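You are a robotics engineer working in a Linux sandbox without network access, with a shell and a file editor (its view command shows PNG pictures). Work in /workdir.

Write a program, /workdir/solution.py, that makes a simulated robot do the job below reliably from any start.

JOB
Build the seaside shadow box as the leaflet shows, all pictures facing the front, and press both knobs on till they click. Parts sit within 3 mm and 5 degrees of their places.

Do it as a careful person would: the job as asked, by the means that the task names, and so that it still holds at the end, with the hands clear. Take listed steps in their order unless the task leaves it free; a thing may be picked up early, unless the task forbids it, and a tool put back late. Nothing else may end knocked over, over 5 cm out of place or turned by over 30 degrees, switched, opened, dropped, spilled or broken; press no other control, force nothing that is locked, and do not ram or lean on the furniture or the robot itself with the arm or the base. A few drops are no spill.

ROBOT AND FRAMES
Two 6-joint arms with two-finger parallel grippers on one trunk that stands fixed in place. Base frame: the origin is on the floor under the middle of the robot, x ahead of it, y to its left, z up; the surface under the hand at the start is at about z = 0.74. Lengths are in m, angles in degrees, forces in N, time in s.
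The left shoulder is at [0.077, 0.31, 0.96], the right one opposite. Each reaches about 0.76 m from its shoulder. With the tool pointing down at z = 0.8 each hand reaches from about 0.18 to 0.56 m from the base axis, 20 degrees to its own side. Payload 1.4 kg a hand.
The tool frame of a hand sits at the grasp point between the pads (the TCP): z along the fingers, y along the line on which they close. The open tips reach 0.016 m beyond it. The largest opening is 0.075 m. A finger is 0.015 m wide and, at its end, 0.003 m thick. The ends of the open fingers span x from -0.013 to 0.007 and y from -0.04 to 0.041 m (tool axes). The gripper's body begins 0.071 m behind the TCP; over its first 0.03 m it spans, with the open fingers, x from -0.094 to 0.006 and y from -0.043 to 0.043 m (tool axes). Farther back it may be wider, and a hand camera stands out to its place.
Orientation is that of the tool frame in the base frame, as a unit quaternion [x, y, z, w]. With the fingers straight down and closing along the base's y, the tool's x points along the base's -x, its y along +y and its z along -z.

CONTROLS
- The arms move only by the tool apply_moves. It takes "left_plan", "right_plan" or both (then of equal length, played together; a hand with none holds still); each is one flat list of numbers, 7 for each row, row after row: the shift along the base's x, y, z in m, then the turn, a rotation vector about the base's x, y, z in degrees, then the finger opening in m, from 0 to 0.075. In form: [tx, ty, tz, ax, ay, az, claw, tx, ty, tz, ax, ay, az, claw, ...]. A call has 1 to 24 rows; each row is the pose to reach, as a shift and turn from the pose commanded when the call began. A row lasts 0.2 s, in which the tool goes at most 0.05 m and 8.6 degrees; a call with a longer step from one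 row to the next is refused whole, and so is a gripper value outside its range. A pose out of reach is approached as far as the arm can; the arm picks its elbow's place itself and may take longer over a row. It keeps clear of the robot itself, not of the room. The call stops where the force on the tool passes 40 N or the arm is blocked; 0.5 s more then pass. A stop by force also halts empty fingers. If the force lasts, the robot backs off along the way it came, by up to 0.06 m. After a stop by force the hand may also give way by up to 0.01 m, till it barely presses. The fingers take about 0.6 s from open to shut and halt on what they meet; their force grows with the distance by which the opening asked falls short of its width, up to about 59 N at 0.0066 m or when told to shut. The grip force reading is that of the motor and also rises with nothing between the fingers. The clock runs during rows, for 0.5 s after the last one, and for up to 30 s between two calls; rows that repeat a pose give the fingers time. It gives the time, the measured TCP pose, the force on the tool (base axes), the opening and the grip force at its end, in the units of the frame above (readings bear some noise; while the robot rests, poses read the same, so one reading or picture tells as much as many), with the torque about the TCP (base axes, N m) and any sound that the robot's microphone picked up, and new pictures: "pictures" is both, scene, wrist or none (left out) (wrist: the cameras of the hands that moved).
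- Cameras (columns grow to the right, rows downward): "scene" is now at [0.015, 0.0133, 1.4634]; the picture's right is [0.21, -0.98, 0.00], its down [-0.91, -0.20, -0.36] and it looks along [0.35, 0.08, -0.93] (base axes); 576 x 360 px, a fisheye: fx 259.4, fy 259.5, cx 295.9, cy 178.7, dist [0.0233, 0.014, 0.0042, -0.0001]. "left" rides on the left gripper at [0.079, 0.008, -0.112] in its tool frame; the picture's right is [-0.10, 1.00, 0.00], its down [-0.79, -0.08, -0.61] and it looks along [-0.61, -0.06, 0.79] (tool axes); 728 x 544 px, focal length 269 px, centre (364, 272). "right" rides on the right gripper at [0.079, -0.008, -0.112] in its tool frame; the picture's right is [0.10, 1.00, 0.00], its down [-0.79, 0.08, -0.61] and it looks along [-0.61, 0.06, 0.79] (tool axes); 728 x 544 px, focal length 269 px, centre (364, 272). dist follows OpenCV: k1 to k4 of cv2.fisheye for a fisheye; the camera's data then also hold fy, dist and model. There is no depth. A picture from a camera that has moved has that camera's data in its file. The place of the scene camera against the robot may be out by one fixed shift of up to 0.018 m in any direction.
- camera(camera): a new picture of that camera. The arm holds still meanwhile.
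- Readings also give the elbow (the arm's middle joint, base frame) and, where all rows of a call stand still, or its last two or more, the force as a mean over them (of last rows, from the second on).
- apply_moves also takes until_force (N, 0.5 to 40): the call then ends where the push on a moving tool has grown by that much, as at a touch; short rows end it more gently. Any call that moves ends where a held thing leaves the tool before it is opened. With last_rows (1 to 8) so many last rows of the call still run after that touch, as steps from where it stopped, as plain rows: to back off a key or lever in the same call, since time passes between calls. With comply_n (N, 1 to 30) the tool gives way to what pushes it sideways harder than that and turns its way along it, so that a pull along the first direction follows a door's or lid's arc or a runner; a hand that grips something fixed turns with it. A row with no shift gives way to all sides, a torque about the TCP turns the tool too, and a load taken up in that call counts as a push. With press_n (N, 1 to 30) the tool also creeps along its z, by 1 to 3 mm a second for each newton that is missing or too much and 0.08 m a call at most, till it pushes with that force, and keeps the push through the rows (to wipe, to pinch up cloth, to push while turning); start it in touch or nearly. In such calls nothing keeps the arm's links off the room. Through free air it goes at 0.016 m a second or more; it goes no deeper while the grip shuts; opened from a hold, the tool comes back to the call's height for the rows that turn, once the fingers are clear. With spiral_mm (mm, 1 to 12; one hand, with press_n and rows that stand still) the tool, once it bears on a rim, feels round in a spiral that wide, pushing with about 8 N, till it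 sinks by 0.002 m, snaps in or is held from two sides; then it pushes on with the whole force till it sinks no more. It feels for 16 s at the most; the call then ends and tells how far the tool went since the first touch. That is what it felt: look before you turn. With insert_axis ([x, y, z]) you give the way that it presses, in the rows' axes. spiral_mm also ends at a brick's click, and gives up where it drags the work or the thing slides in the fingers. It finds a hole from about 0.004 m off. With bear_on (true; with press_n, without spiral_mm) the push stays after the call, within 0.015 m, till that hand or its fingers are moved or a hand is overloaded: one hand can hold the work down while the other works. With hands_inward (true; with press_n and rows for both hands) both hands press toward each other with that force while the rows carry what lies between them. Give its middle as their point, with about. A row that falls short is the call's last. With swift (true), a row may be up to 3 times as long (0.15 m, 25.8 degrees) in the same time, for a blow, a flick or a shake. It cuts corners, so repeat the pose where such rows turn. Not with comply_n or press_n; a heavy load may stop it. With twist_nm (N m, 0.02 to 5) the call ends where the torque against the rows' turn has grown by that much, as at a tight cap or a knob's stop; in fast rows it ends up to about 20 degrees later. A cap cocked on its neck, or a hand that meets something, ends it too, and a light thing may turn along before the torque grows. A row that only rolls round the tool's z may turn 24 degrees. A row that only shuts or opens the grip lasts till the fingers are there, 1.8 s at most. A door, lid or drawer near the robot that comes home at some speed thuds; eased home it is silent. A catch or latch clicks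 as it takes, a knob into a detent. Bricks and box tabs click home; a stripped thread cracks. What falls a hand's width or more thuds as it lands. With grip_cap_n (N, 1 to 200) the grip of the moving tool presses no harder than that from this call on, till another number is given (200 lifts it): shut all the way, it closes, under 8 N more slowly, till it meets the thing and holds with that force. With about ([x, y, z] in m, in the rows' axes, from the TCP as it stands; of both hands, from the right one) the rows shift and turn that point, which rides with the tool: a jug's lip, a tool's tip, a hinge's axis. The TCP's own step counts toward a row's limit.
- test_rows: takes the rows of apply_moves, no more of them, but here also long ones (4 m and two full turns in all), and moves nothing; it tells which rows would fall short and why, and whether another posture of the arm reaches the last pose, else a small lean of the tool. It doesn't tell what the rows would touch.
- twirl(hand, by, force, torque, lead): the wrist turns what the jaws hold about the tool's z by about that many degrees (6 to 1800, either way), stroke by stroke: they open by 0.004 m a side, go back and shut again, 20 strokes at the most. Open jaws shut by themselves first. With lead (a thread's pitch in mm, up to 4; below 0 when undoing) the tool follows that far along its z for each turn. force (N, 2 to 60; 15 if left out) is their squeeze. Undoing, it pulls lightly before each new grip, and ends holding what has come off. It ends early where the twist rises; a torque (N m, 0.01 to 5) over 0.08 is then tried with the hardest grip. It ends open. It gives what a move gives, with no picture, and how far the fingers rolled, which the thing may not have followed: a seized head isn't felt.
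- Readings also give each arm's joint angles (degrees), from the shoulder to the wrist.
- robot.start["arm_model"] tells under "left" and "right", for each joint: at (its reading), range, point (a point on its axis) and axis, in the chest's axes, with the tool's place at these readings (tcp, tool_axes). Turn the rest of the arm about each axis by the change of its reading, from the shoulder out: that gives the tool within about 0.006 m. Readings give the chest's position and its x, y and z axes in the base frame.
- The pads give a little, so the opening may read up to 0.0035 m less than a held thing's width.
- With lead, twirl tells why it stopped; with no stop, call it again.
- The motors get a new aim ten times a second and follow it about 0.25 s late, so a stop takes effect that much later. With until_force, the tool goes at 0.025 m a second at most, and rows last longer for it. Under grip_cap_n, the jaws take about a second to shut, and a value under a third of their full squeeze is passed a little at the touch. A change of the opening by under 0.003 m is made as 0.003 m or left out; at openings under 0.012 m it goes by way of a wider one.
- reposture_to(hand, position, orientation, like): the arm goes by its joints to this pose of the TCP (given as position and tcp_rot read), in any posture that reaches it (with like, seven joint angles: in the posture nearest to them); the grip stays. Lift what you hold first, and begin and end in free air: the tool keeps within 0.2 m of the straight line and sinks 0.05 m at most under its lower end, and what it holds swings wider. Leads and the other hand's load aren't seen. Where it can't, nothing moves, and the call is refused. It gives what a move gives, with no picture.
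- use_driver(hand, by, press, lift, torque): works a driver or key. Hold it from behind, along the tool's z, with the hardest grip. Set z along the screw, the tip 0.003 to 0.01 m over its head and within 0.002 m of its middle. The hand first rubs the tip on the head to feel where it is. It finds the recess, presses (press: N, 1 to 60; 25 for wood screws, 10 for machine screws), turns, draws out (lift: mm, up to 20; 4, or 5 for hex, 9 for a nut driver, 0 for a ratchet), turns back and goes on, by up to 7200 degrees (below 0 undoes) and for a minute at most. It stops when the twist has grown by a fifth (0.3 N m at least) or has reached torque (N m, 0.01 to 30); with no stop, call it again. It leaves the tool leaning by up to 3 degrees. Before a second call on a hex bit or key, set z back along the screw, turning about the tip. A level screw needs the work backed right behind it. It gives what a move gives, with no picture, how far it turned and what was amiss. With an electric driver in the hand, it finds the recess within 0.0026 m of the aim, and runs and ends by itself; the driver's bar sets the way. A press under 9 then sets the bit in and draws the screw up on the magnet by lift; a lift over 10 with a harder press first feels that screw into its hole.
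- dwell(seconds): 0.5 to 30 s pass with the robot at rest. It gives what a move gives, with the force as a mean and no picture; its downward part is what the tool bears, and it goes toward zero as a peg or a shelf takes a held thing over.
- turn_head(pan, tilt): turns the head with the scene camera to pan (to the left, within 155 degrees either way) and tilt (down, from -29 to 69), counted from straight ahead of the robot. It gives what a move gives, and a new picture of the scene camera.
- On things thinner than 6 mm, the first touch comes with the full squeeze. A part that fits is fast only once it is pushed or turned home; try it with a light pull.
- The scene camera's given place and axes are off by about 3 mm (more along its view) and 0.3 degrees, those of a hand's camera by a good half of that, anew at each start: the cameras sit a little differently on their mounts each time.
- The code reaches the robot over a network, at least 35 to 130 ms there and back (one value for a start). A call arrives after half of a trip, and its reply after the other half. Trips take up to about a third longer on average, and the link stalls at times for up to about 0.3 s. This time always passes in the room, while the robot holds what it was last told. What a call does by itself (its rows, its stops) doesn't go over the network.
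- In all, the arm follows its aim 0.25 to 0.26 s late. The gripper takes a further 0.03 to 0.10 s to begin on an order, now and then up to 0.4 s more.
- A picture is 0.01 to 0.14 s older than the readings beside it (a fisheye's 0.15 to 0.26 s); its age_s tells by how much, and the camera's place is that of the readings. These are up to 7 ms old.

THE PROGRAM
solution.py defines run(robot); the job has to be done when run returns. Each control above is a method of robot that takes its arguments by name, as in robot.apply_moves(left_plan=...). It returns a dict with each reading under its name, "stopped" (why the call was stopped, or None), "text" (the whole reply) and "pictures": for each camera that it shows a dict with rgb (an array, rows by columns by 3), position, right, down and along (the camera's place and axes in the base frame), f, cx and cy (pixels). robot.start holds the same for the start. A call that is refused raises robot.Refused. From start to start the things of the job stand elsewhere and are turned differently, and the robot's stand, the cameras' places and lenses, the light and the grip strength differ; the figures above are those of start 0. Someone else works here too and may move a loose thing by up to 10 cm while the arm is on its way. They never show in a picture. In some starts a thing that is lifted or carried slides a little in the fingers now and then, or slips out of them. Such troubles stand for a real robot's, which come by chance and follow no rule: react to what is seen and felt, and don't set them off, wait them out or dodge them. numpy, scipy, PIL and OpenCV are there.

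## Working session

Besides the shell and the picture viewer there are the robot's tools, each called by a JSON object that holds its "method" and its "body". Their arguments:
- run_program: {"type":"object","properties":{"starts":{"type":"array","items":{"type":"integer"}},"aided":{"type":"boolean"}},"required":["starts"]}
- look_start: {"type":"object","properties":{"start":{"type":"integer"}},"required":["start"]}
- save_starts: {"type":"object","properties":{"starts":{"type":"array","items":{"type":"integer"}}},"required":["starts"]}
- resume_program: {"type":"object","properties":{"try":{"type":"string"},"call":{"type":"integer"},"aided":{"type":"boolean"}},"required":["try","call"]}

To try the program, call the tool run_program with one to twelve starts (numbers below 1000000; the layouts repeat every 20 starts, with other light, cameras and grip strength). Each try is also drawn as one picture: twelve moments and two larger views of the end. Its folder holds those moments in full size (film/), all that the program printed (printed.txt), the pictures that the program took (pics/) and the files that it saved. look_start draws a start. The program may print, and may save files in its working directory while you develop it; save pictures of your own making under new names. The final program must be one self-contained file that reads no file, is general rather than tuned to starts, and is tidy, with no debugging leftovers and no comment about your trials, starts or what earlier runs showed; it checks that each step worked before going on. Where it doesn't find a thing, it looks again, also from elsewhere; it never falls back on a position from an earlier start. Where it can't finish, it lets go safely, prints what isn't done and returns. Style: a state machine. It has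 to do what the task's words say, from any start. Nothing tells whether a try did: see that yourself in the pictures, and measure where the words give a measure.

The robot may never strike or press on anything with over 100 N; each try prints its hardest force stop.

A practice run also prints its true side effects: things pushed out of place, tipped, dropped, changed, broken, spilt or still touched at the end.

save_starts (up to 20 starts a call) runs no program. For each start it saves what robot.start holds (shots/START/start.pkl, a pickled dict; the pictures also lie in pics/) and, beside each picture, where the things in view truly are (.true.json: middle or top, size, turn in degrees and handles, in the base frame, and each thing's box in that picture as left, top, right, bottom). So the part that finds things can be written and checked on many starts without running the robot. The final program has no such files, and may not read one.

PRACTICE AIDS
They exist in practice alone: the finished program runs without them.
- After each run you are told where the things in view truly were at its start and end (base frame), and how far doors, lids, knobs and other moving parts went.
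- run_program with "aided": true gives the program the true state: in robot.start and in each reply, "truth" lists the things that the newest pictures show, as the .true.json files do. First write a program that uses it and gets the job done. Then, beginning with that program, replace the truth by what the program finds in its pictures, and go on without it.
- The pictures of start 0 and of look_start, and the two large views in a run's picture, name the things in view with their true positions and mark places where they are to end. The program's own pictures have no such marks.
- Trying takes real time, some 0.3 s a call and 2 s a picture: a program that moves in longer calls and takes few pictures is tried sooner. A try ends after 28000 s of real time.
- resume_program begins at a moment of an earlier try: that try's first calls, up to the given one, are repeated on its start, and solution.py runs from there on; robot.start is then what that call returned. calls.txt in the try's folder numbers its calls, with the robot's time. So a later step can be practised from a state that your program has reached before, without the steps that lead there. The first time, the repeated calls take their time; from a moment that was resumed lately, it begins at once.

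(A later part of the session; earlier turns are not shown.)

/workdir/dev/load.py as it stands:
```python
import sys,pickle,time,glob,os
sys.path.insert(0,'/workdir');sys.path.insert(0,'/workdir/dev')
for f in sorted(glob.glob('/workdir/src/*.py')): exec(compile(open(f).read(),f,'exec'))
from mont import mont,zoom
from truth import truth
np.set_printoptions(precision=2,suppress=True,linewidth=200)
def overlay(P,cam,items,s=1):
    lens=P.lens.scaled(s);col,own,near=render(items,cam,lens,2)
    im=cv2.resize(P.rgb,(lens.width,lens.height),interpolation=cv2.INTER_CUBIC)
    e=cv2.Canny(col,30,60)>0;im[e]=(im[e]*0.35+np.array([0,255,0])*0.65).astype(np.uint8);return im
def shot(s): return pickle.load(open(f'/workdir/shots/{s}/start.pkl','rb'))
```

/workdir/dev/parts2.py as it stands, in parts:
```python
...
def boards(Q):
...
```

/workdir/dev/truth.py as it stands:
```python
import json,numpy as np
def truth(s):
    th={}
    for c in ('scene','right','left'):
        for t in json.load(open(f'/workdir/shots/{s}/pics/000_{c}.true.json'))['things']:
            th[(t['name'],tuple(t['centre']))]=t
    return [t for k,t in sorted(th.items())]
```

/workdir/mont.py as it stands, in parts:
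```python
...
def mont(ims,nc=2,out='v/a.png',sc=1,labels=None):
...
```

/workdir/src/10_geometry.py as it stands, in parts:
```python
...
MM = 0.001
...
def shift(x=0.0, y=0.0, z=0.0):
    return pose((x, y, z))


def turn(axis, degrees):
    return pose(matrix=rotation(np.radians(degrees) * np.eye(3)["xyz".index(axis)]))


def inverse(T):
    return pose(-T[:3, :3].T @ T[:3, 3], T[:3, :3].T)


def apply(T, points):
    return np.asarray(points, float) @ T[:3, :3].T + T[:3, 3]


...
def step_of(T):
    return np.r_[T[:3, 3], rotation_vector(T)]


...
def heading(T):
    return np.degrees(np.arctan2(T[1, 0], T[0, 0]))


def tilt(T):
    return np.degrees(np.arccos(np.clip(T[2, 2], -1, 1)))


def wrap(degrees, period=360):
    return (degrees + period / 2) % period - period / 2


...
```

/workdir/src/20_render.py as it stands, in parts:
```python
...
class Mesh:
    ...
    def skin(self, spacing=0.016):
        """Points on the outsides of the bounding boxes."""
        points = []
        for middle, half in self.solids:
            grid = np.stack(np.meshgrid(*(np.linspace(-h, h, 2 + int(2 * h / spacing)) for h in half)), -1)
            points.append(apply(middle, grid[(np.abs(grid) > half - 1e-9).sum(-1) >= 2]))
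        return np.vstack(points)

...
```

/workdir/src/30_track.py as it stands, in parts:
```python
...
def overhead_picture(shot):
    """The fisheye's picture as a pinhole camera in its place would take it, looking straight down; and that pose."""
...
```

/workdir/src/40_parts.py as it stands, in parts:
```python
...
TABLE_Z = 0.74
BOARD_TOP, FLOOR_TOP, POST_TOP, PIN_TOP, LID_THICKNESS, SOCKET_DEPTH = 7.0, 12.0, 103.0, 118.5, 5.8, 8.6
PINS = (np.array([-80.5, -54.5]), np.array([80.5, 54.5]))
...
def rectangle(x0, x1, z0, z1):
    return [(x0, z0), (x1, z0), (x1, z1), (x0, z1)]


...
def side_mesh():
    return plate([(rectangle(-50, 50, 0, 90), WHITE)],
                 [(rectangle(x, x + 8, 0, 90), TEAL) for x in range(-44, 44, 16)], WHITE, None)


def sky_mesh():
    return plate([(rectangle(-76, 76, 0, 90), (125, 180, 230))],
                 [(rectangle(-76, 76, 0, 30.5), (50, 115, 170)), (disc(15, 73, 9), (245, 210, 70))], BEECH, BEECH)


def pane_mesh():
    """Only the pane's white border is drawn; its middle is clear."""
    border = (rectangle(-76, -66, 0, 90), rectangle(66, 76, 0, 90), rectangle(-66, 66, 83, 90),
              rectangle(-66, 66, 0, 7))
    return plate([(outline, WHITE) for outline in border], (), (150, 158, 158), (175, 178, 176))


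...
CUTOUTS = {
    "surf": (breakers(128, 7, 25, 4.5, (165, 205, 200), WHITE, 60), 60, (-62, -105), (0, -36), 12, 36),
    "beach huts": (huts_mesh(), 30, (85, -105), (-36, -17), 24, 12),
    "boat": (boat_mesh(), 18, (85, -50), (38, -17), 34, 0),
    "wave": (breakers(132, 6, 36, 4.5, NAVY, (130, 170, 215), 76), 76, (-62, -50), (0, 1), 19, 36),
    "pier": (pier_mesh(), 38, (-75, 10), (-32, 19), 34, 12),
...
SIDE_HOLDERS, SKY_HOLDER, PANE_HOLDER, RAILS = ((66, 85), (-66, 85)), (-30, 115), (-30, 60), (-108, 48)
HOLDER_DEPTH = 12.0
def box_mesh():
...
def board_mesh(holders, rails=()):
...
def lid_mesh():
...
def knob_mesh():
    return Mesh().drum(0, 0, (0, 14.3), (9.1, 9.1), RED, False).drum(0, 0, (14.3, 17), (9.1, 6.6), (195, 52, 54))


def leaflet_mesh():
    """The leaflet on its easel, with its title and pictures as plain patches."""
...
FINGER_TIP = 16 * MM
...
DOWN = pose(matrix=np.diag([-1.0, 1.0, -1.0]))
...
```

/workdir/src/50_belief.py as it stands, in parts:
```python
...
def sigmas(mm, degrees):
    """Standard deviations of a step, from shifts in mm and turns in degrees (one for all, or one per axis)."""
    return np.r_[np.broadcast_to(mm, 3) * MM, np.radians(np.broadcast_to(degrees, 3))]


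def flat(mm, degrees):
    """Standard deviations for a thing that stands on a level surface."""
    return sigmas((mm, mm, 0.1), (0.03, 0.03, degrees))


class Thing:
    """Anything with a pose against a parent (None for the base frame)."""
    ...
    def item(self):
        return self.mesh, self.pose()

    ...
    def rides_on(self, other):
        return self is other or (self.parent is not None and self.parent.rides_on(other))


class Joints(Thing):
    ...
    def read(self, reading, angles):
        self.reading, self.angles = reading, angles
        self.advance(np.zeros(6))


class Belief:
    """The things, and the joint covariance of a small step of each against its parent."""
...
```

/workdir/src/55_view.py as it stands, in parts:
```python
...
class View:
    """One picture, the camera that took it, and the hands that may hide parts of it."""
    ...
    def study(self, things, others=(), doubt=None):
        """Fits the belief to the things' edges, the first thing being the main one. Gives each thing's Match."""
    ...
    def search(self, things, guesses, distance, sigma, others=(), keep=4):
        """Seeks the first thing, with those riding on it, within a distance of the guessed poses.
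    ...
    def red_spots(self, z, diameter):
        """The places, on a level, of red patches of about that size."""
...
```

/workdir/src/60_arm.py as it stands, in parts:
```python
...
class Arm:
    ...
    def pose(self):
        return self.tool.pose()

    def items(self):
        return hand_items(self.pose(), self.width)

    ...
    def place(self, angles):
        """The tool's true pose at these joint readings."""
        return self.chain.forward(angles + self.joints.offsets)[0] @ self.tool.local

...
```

```bash
cd /workdir; ls -l --time-style=full-iso runs/008_start*/out.pkl | awk '{print $7,$9}'; cat > src/65_kit.py <<'E'
# ---------------------------------------------------------------------------
# The things of the job, and the ways to hold them
# ---------------------------------------------------------------------------
PINCH = np.array([1.4 * MM, 0, FINGER_TIP])


def at(x, y, z=0.0, yaw=0.0):
    """A level pose, given in mm and degrees."""
    return shift(x * MM, y * MM, z * MM) @ turn("z", yaw)


def grips_at(place, offsets=(0,), leans=(0,), yaws=(0, 180)):
    """Tool poses that pinch across a place's y with the fingertips, each with how awkward it is."""
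    return [(place @ at(offset, 0, 0, yaw) @ turn("y", lean) @ DOWN @ shift(*-PINCH), 0.07 * abs(lean) + 0.02 * abs(offset))
            for offset in offsets for lean in leans for yaw in yaws]


class Part(Thing):
    """A thing to be built in.

    seats are its right poses in the box, entry is how far above them it first meets its socket,
    grooves or pins, and depth is how deep it stands in its holder (all in m).
    """

    def __init__(self, name, mesh, side, grips, thickness, seats, entry, depth=0.0):
        super().__init__(name, mesh, None, np.eye(4))
        self.side, self.grips, self.thickness, self.seats = side, grips, thickness * MM, seats
        self.entry, self.depth = entry * MM, depth * MM
        self.skin = np.pad(mesh.skin(), ((0, 0), (0, 1)))
        self.board = self.holder = None


IN_SLOT = sigmas((0.25, 0.2, 0.15), (1.0, 0.15, 0.3))
LOOSE = sigmas((10, 10, 6), (5, 5, 8))


class Kit:
    """Everything on the table. The parts are listed in the leaflet's order."""

    def __init__(self, belief):
        self.belief, self.parts, self.handles = belief, [], {}
        self.box = self.add("box", box_mesh())
        self.leaflet = self.add("leaflet", leaflet_mesh())
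        leans = (0, 15, -15, 30, -30, 45, -45)

        holders = [(holder, length, 9.5) for _, length, holder, _, _, _ in CUTOUTS.values()]
        holders += [(holder, 100, HOLDER_DEPTH) for holder in SIDE_HOLDERS]
        self.boards = {"left": self.add("cutout board", board_mesh(holders))}
        self.handles[self.boards["left"]] = [(grips_at(at(*holder, BOARD_TOP + 2.5), leans=(0, 20, -20)), 10.7 * MM)
                                             for holder, _, _ in holders]
        for name, (mesh, _, holder, socket, height, reach) in CUTOUTS.items():
            grips = grips_at(at(0, 0, height), np.unique(np.linspace(-reach, reach, 7 if reach > 20 else 3)), leans[:5])
            self.stand(Part(name, mesh, "left", grips, 4, [at(*socket, FLOOR_TOP)], SOCKET_DEPTH, 9.5), holder)

        panel_grips, groove = grips_at(at(0, 0, 72), (0, 20, -20), leans), POST_TOP - FLOOR_TOP
        for name, x, holder in zip(("right side panel", "left side panel"), (82.4, -82.4), SIDE_HOLDERS):
            seats = [at(x, 0, FLOOR_TOP, yaw) for yaw in (90, -90)]
            self.stand(Part(name, side_mesh(), "left", panel_grips, 4, seats, groove, HOLDER_DEPTH), holder)

        holders = [(holder, 152, HOLDER_DEPTH) for holder in (SKY_HOLDER, PANE_HOLDER)]
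        self.boards["right"] = self.add("panel board", board_mesh(holders, RAILS))
        self.handles[self.boards["right"]] = [(grips_at(at(x, -60, BOARD_TOP + 2.5, 90), (0, 30, -30)), 8 * MM) for x in RAILS]
        for name, mesh, y, holder in (("sky", sky_mesh(), 56.4, SKY_HOLDER), ("pane", pane_mesh(), -56.4, PANE_HOLDER)):
            self.stand(Part(name, mesh, "right", panel_grips, 4, [at(0, y, FLOOR_TOP)], groove, HOLDER_DEPTH), holder)

        self.lid = Part("top frame", lid_mesh(), "right", grips_at(at(0, 0, 17), (0, 15, -15), leans[:5]), 14,
                        [at(0, 0, POST_TOP, yaw) for yaw in (0, 180)], PIN_TOP - POST_TOP)
        knob_grips, yaws = grips_at(at(0, 0, 5), leans=leans[:3], yaws=range(0, 360, 30)), range(0, 360, 30)
        self.knobs = [Part(name, knob_mesh(), "right", knob_grips, 18,
                           [at(*pin, POST_TOP + LID_THICKNESS, yaw) for yaw in yaws], PIN_TOP - POST_TOP - LID_THICKNESS)
                      for name, pin in zip(("front knob", "back knob"), PINS)]
        self.parts += [belief.add(part, LOOSE) for part in (self.lid, *self.knobs)]
        self.handles[self.box] = [(grips_at(at(80 * x, 54 * y, POST_TOP - 16), leans=leans[:3], yaws=(0, 90, 180, 270)), 16 * MM)
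                                  for x, y in rectangle(-1, 1, -1, 1)]
        self.found = []

    def add(self, name, mesh):
        return self.belief.add(Thing(name, mesh, None, np.eye(4)), LOOSE)

    def stand(self, part, holder):
        part.board, part.holder = self.boards[part.side], at(*holder, BOARD_TOP)
        part.parent, part.local = part.board, part.holder
        self.parts.append(self.belief.add(part, IN_SLOT))

    def with_riders(self, thing):
        return [thing] + [part for part in self.parts if part is not thing and part.rides_on(thing)]

    def things(self):
        """The things whose places are known."""
        return [thing for thing in (self.box, *self.boards.values(), self.leaflet, *self.parts)
                if any(thing.rides_on(other) for other in self.found)]

    def level(self, place):
        """The height of the surface, board or table, at a place."""
        for board in self.boards.values():
            if board in self.found and np.abs(apply(inverse(board.pose()), place)[:2]).max() < 0.14:
                return TABLE_Z + BOARD_TOP * MM
        return TABLE_Z

    def seek(self, view, thing, middle, distance):
        """Searches a picture for a thing within a distance of a place. Tells whether it was found."""
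        things, upright = self.with_riders(thing), turn("z", -90)
        others = [other for other in self.things() if other not in things]
        if thing in self.knobs:
            spots = [spot for spot in view.red_spots(TABLE_Z + 0.018, 0.018)
                     if np.hypot(*(spot - middle)[:2]) < distance and not self.crowded(spot, others)]
            guesses, reach, sigma = [shift(*spot[:2], self.level(spot)) for spot in spots], 0.005, flat(4, 0.1)
        else:
            if thing is self.lid:
                yaws, z, sigma = range(0, 180, 12), TABLE_Z + 0.012, LOOSE
            else:
                yaws, z, sigma = range(0, 360, 12) if thing is self.box else range(-15, 16, 5), TABLE_Z, flat(10, 8)
            spots = np.arange(-int(distance / 0.18), int(distance / 0.18) + 1) * 0.2
            guesses = [shift(middle[0], middle[1] + y, z) @ turn("z", yaw) @ upright for yaw in yaws for y in spots]
            reach = min(distance, 0.17)
        found = view.search(things, guesses, reach, sigma, others).seen
        if found and thing not in self.found:
            self.found.append(thing)
        return found

    def crowded(self, spot, others):
        """Whether a red patch there belongs to another knob or to a cutout."""
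        return any(np.hypot(*(spot - thing.pose()[:3, 3])[:2]) < (0.012 if thing in self.knobs else 0.05)
                   for thing in others if thing in self.knobs or thing.name in CUTOUTS)


E
cat > dev/s1.py <<'E'
exec(open('/workdir/dev/load.py').read())
ims=[]
for s in map(int,sys.argv[1].split(',')):
    rep,start=pickle.load(open(f'/workdir/runs/008_start{s}/out.pkl','rb'))
    belief=Belief();kit=Kit(belief)
    P,C=overhead_picture(rep['pictures']['scene'])
    cam=belief.add(Thing('scene',None,None,C),sigmas(10,0.3))
    view=View(belief,P,cam,[])
    T={}
    for t in rep['truth']+start['truth']: T.setdefault(t['name'],[]).append(t)
    names={'box':'shadow box frame','front knob':'corner knob','back knob':'corner knob','leaflet':'shadow box leaflet'}
    def rp(th,ok,t0):
        p=th.pose();c=T.get(names.get(th.name,th.name))
        e=''
        if c:
            t=min(c,key=lambda t:np.hypot(*(np.array(t['centre'])[:2]-p[:2,3])));e=((p[:2,3]-t['centre'][:2])*1000).round(0),round(wrap(heading(p)-t['yaw']),1),round(tilt(p),1),t['tilt']
        m=view.study([th],[o for o in kit.things() if o is not th])[th] if 0 else None
        print(s,th.name,ok,p[:3,3],e,round(time.time()-t0,1))
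    def seek(th,mid,d):
        t0=time.time();ok=kit.seek(view,th,np.array(mid),d);rp(th,ok,t0)
    seek(kit.boards['left'],(0.41,0.25,0.74),0.17);seek(kit.boards['right'],(0.41,-0.33,0.74),0.17)
    mid=(kit.boards['left'].pose()[:3,3]+kit.boards['right'].pose()[:3,3])/2
    seek(kit.box,mid+(0.03,0,0),0.17);seek(kit.leaflet,mid+(0.2,0,0),0.17)
    seek(kit.lid,apply(kit.boards['right'].pose(),(-0.03,-0.05,0)),0.17)
    for k in kit.knobs: seek(k,apply(kit.boards['right'].pose(),(0.05,0,0)),0.25)
    print('cam',step_of(inverse(C)@cam.pose())*1000)
    ims.append(overlay(P,cam.pose(),[t.item() for t in kit.things()],1.5)[:,100:])
mont(ims,2)
E
python3 dev/s1.py 0,1,2,3
```

```text
13:55:53.510648228 runs/008_start0/out.pkl
13:55:19.260374970 runs/008_start1/out.pkl
13:55:19.370459549 runs/008_start2/out.pkl
13:55:17.895740484 runs/008_start3/out.pkl
13:55:53.551840728 runs/008_start4/out.pkl
13:56:27.615293222 runs/008_start5/out.pkl
13:55:16.271564283 runs/008_start6/out.pkl
13:55:55.263809582 runs/008_start7/out.pkl
13:55:53.618773555 runs/008_start8/out.pkl
13:56:27.375451620 runs/008_start9/out.pkl
0 cutout board True [0.38 0.25 0.74] (array([0., 8.]), np.float64(0.4), np.float64(0.0), 0) 0.7
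0 panel board True [ 0.38 -0.4   0.74] (array([-3.,  0.]), np.float64(-0.2), np.float64(0.0), 0) 0.3
0 box True [ 0.35 -0.11  0.74] (array([-3.,  3.]), np.float64(-0.2), np.float64(0.0), 0) 0.8
0 leaflet True [ 0.56 -0.14  0.74]  0.3
0 top frame True [ 0.3  -0.34  0.76] (array([-2.,  3.]), np.float64(179.9), np.float64(7.1), 8) 0.3
0 front knob True [ 0.3  -0.48  0.75] (array([-4., -0.]), np.float64(-65.0), np.float64(0.0), 0) 0.0
0 back knob True [ 0.46 -0.5   0.75] (array([-3.,  1.]), np.float64(-167.0), np.float64(0.0), 0) 0.0
cam [ 4.69 -3.53 -2.32 -4.56 -0.87  1.55]
1 cutout board True [0.49 0.19 0.74]  0.8
1 panel board True [ 0.49 -0.43  0.74] (array([ 5., 10.]), np.float64(0.2), np.float64(0.0), 0) 0.3
1 box True [ 0.53 -0.13  0.74] (array([ 3., 12.]), np.float64(0.3), np.float64(0.0), 0) 0.8
1 leaflet True [ 0.68 -0.23  0.74]  0.3
1 top frame True [ 0.41 -0.38  0.76] (array([ 2., 12.]), np.float64(0.6), np.float64(5.3), 6) 0.3
1 front knob True [ 0.46 -0.53  0.75] (array([6., 7.]), np.float64(-110.0), np.float64(0.0), 0) 0.0
1 back knob True [ 0.41 -0.55  0.75] (array([4., 7.]), np.float64(83.0), np.float64(0.0), 0) 0.0
cam [-4.1   5.79  0.96  1.73  3.52 -1.15]
2 cutout board True [0.33 0.18 0.74] (array([-4., -8.]), np.float64(-0.2), np.float64(0.0), 0) 0.7
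2 panel board True [ 0.34 -0.43  0.74] (array([ -4., -12.]), np.float64(-0.5), np.float64(0.0), 0) 0.3
2 box True [ 0.37 -0.09  0.74] (array([ -5., -10.]), np.float64(-0.3), np.float64(0.0), 0) 0.8
2 leaflet True [ 0.53 -0.12  0.74]  0.3
2 top frame True [ 0.29 -0.31  0.75] (array([-5., -8.]), np.float64(-179.7), np.float64(0.4), 0) 0.3
2 front knob True [ 0.41 -0.54  0.75] (array([ -2., -12.]), np.float64(94.0), np.float64(0.0), 0) 0.0
2 back knob True [ 0.31 -0.54  0.75] (array([ -3., -12.]), np.float64(21.0), np.float64(0.0), 0) 0.0
cam [-0.45 -9.26  6.74 -3.21  4.56  0.43]
3 cutout board True [0.41 0.19 0.74]  0.7
3 panel board True [ 0.37 -0.45  0.74] (array([ 9., -5.]), np.float64(-0.2), np.float64(0.0), 0) 0.2
3 box True [ 0.45 -0.12  0.74] (array([ 9., -2.]), np.float64(-0.4), np.float64(0.0), 0) 0.8
3 leaflet True [ 0.61 -0.04  0.74]  0.3
3 top frame True [ 0.27 -0.4   0.76] (array([11., -0.]), np.float64(0.5), np.float64(6.8), 7) 0.3
3 front knob True [ 0.31 -0.55  0.75] (array([10., -5.]), np.float64(-101.0), np.float64(0.0), 0) 0.0
3 back knob True [ 0.36 -0.57  0.75] (array([10., -4.]), np.float64(-125.0), np.float64(0.0), 0) 0.0
cam [ 2.38  0.47 -4.15  0.74  0.75  0.48]
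```

View /workdir/v/a.png

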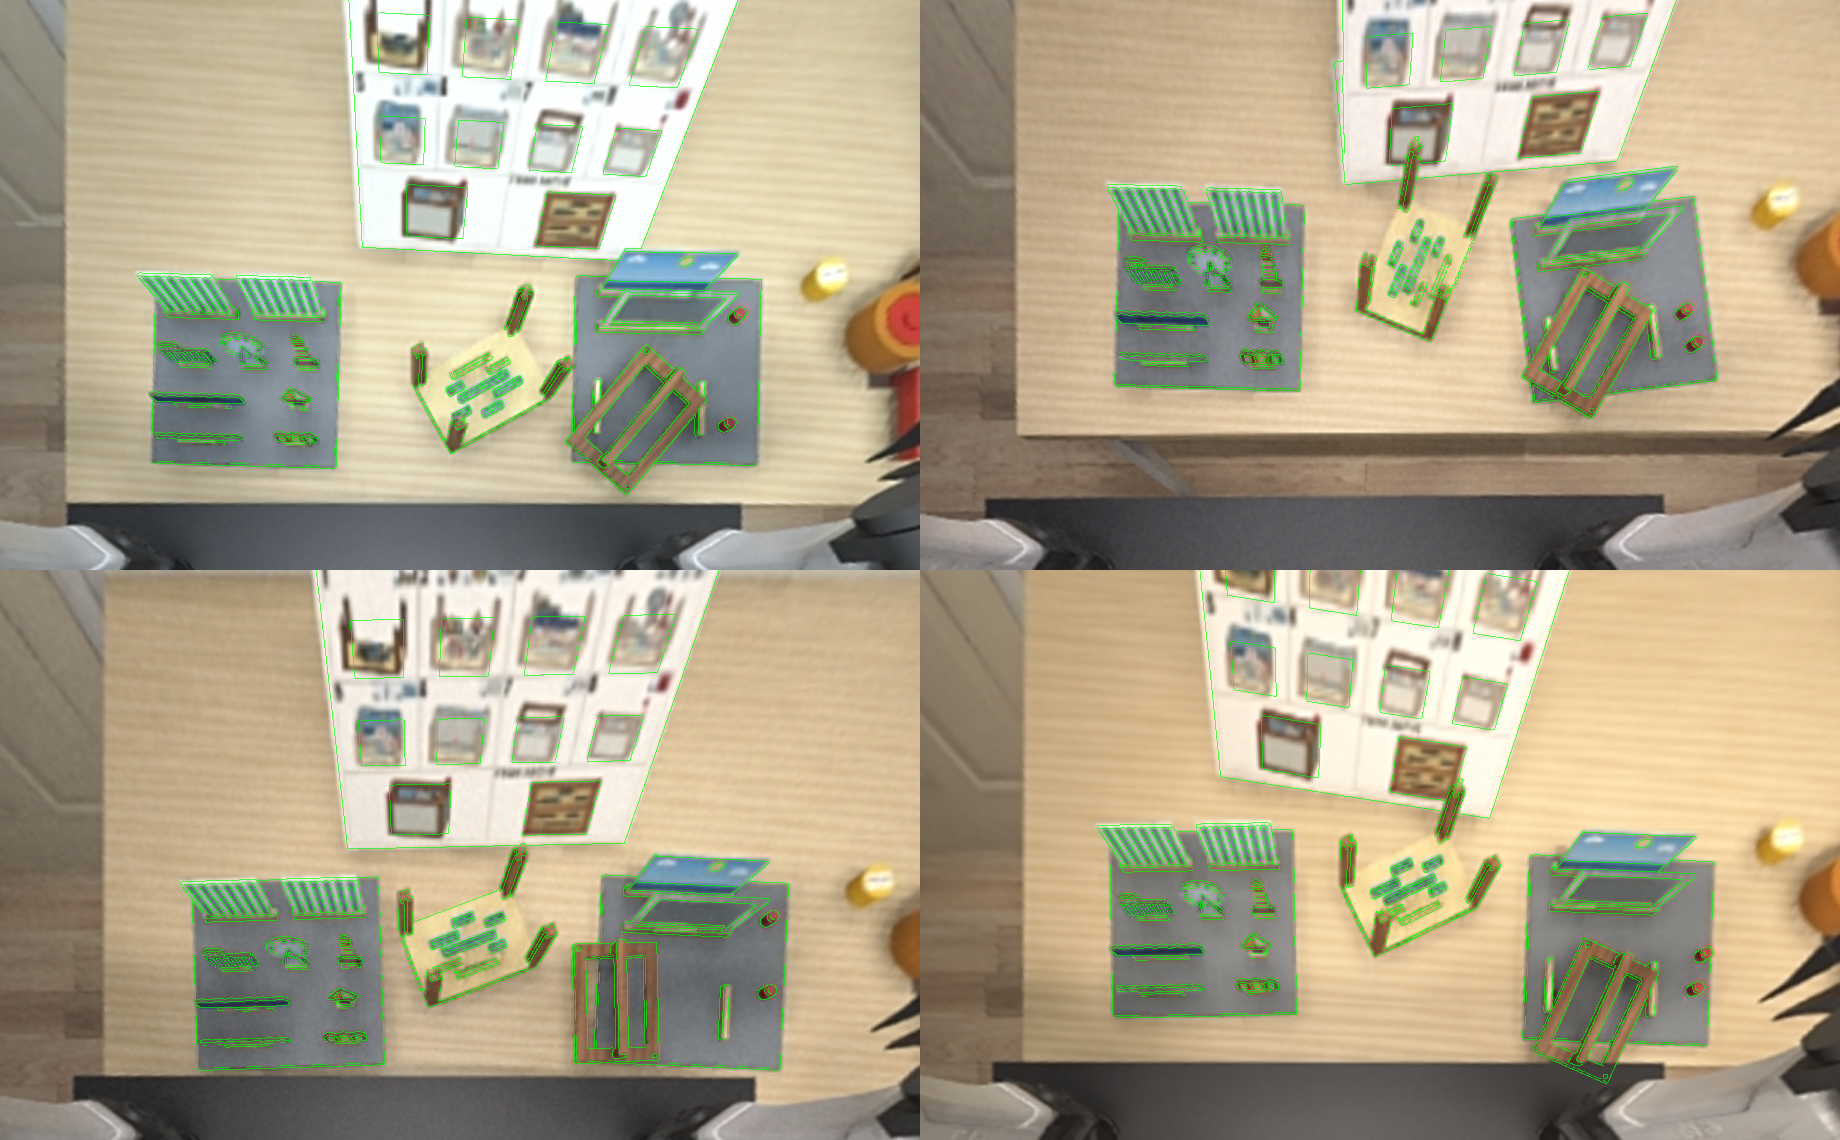

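```bash
cd /workdir; python3 dev/s1.py 4,5,6,7,8,9 | sed 's/np.float64//g;s/array//' | grep -v "knob True\|^cam"
```

```text
4 cutout board True [0.45 0.35 0.74]  0.7
4 panel board True [ 0.41 -0.23  0.74] (([ 0., -0.]), (-0.6), (0.0), 0) 0.3
4 box True [0.46 0.09 0.74] (([2., 1.]), (-0.2), (0.0), 0) 0.8
4 leaflet True [0.62 0.15 0.74]  0.3
4 top frame True [ 0.3  -0.13  0.75] (([-0.,  1.]), (179.5), (9.3), 9) 0.2
5 cutout board True [0.4  0.26 0.74] (([13.,  5.]), (0.6), (0.0), 0) 0.7
5 panel board True [ 0.41 -0.32  0.74] (([15.,  4.]), (-0.3), (0.0), 0) 0.3
5 box True [ 0.44 -0.06  0.74] (([14.,  7.]), (0.5), (0.0), 0) 0.8
5 leaflet True [0.62 0.   0.74]  0.3
5 top frame True [ 0.27 -0.32  0.75] (([15.,  5.]), (-0.2), (8.8), 8) 0.2
6 cutout board True [0.48 0.16 0.74]  0.8
6 panel board True [ 0.47 -0.43  0.74] (([4., 8.]), (-0.0), (0.0), 0) 0.3
6 box True [ 0.51 -0.16  0.74] (([ 2., 10.]), (-0.2), (0.0), 0) 0.8
6 leaflet True [ 0.68 -0.03  0.74]  0.3
6 top frame True [ 0.38 -0.38  0.75] (([2., 7.]), (179.8), (3.8), 4) 0.2
7 cutout board True [0.34 0.25 0.74] (([-4., -8.]), (-0.3), (0.0), 0) 0.7
7 panel board True [ 0.32 -0.39  0.74] (([ -4., -12.]), (-0.4), (0.0), 0) 0.3
7 box True [ 0.38 -0.07  0.74] (([-3., -9.]), (-0.2), (0.0), 0) 0.8
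7 leaflet True [ 0.52 -0.05  0.74]  0.3
7 top frame True [ 0.24 -0.29  0.75] (([ -2., -10.]), (179.4), (2.4), 0) 0.2
8 cutout board True [0.44 0.32 0.74]  0.7
8 panel board True [ 0.44 -0.27  0.74] (([  1., -20.]), (0.1), (0.0), 0) 0.3
8 box True [0.48 0.06 0.74] (([  2., -16.]), (-0.7), (0.0), 0) 0.8
8 leaflet True [0.63 0.08 0.74]  0.3
8 top frame True [ 0.36 -0.21  0.76] (([  3., -19.]), (180.0), (7.7), 7) 0.3
9 cutout board True [0.45 0.34 0.74] (([13., -3.]), (-0.5), (0.0), 0) 0.7
9 panel board True [ 0.43 -0.32  0.74] (([ 9., -0.]), (-0.5), (0.0), 0) 0.3
9 box True [ 0.47 -0.01  0.74] (([10.,  2.]), (-0.4), (0.0), 0) 0.8
9 leaflet True [0.62 0.   0.74]  0.3
9 top frame True [ 0.36 -0.22  0.75] (([7., 3.]), (-179.9), (0.9), 0) 0.3
```

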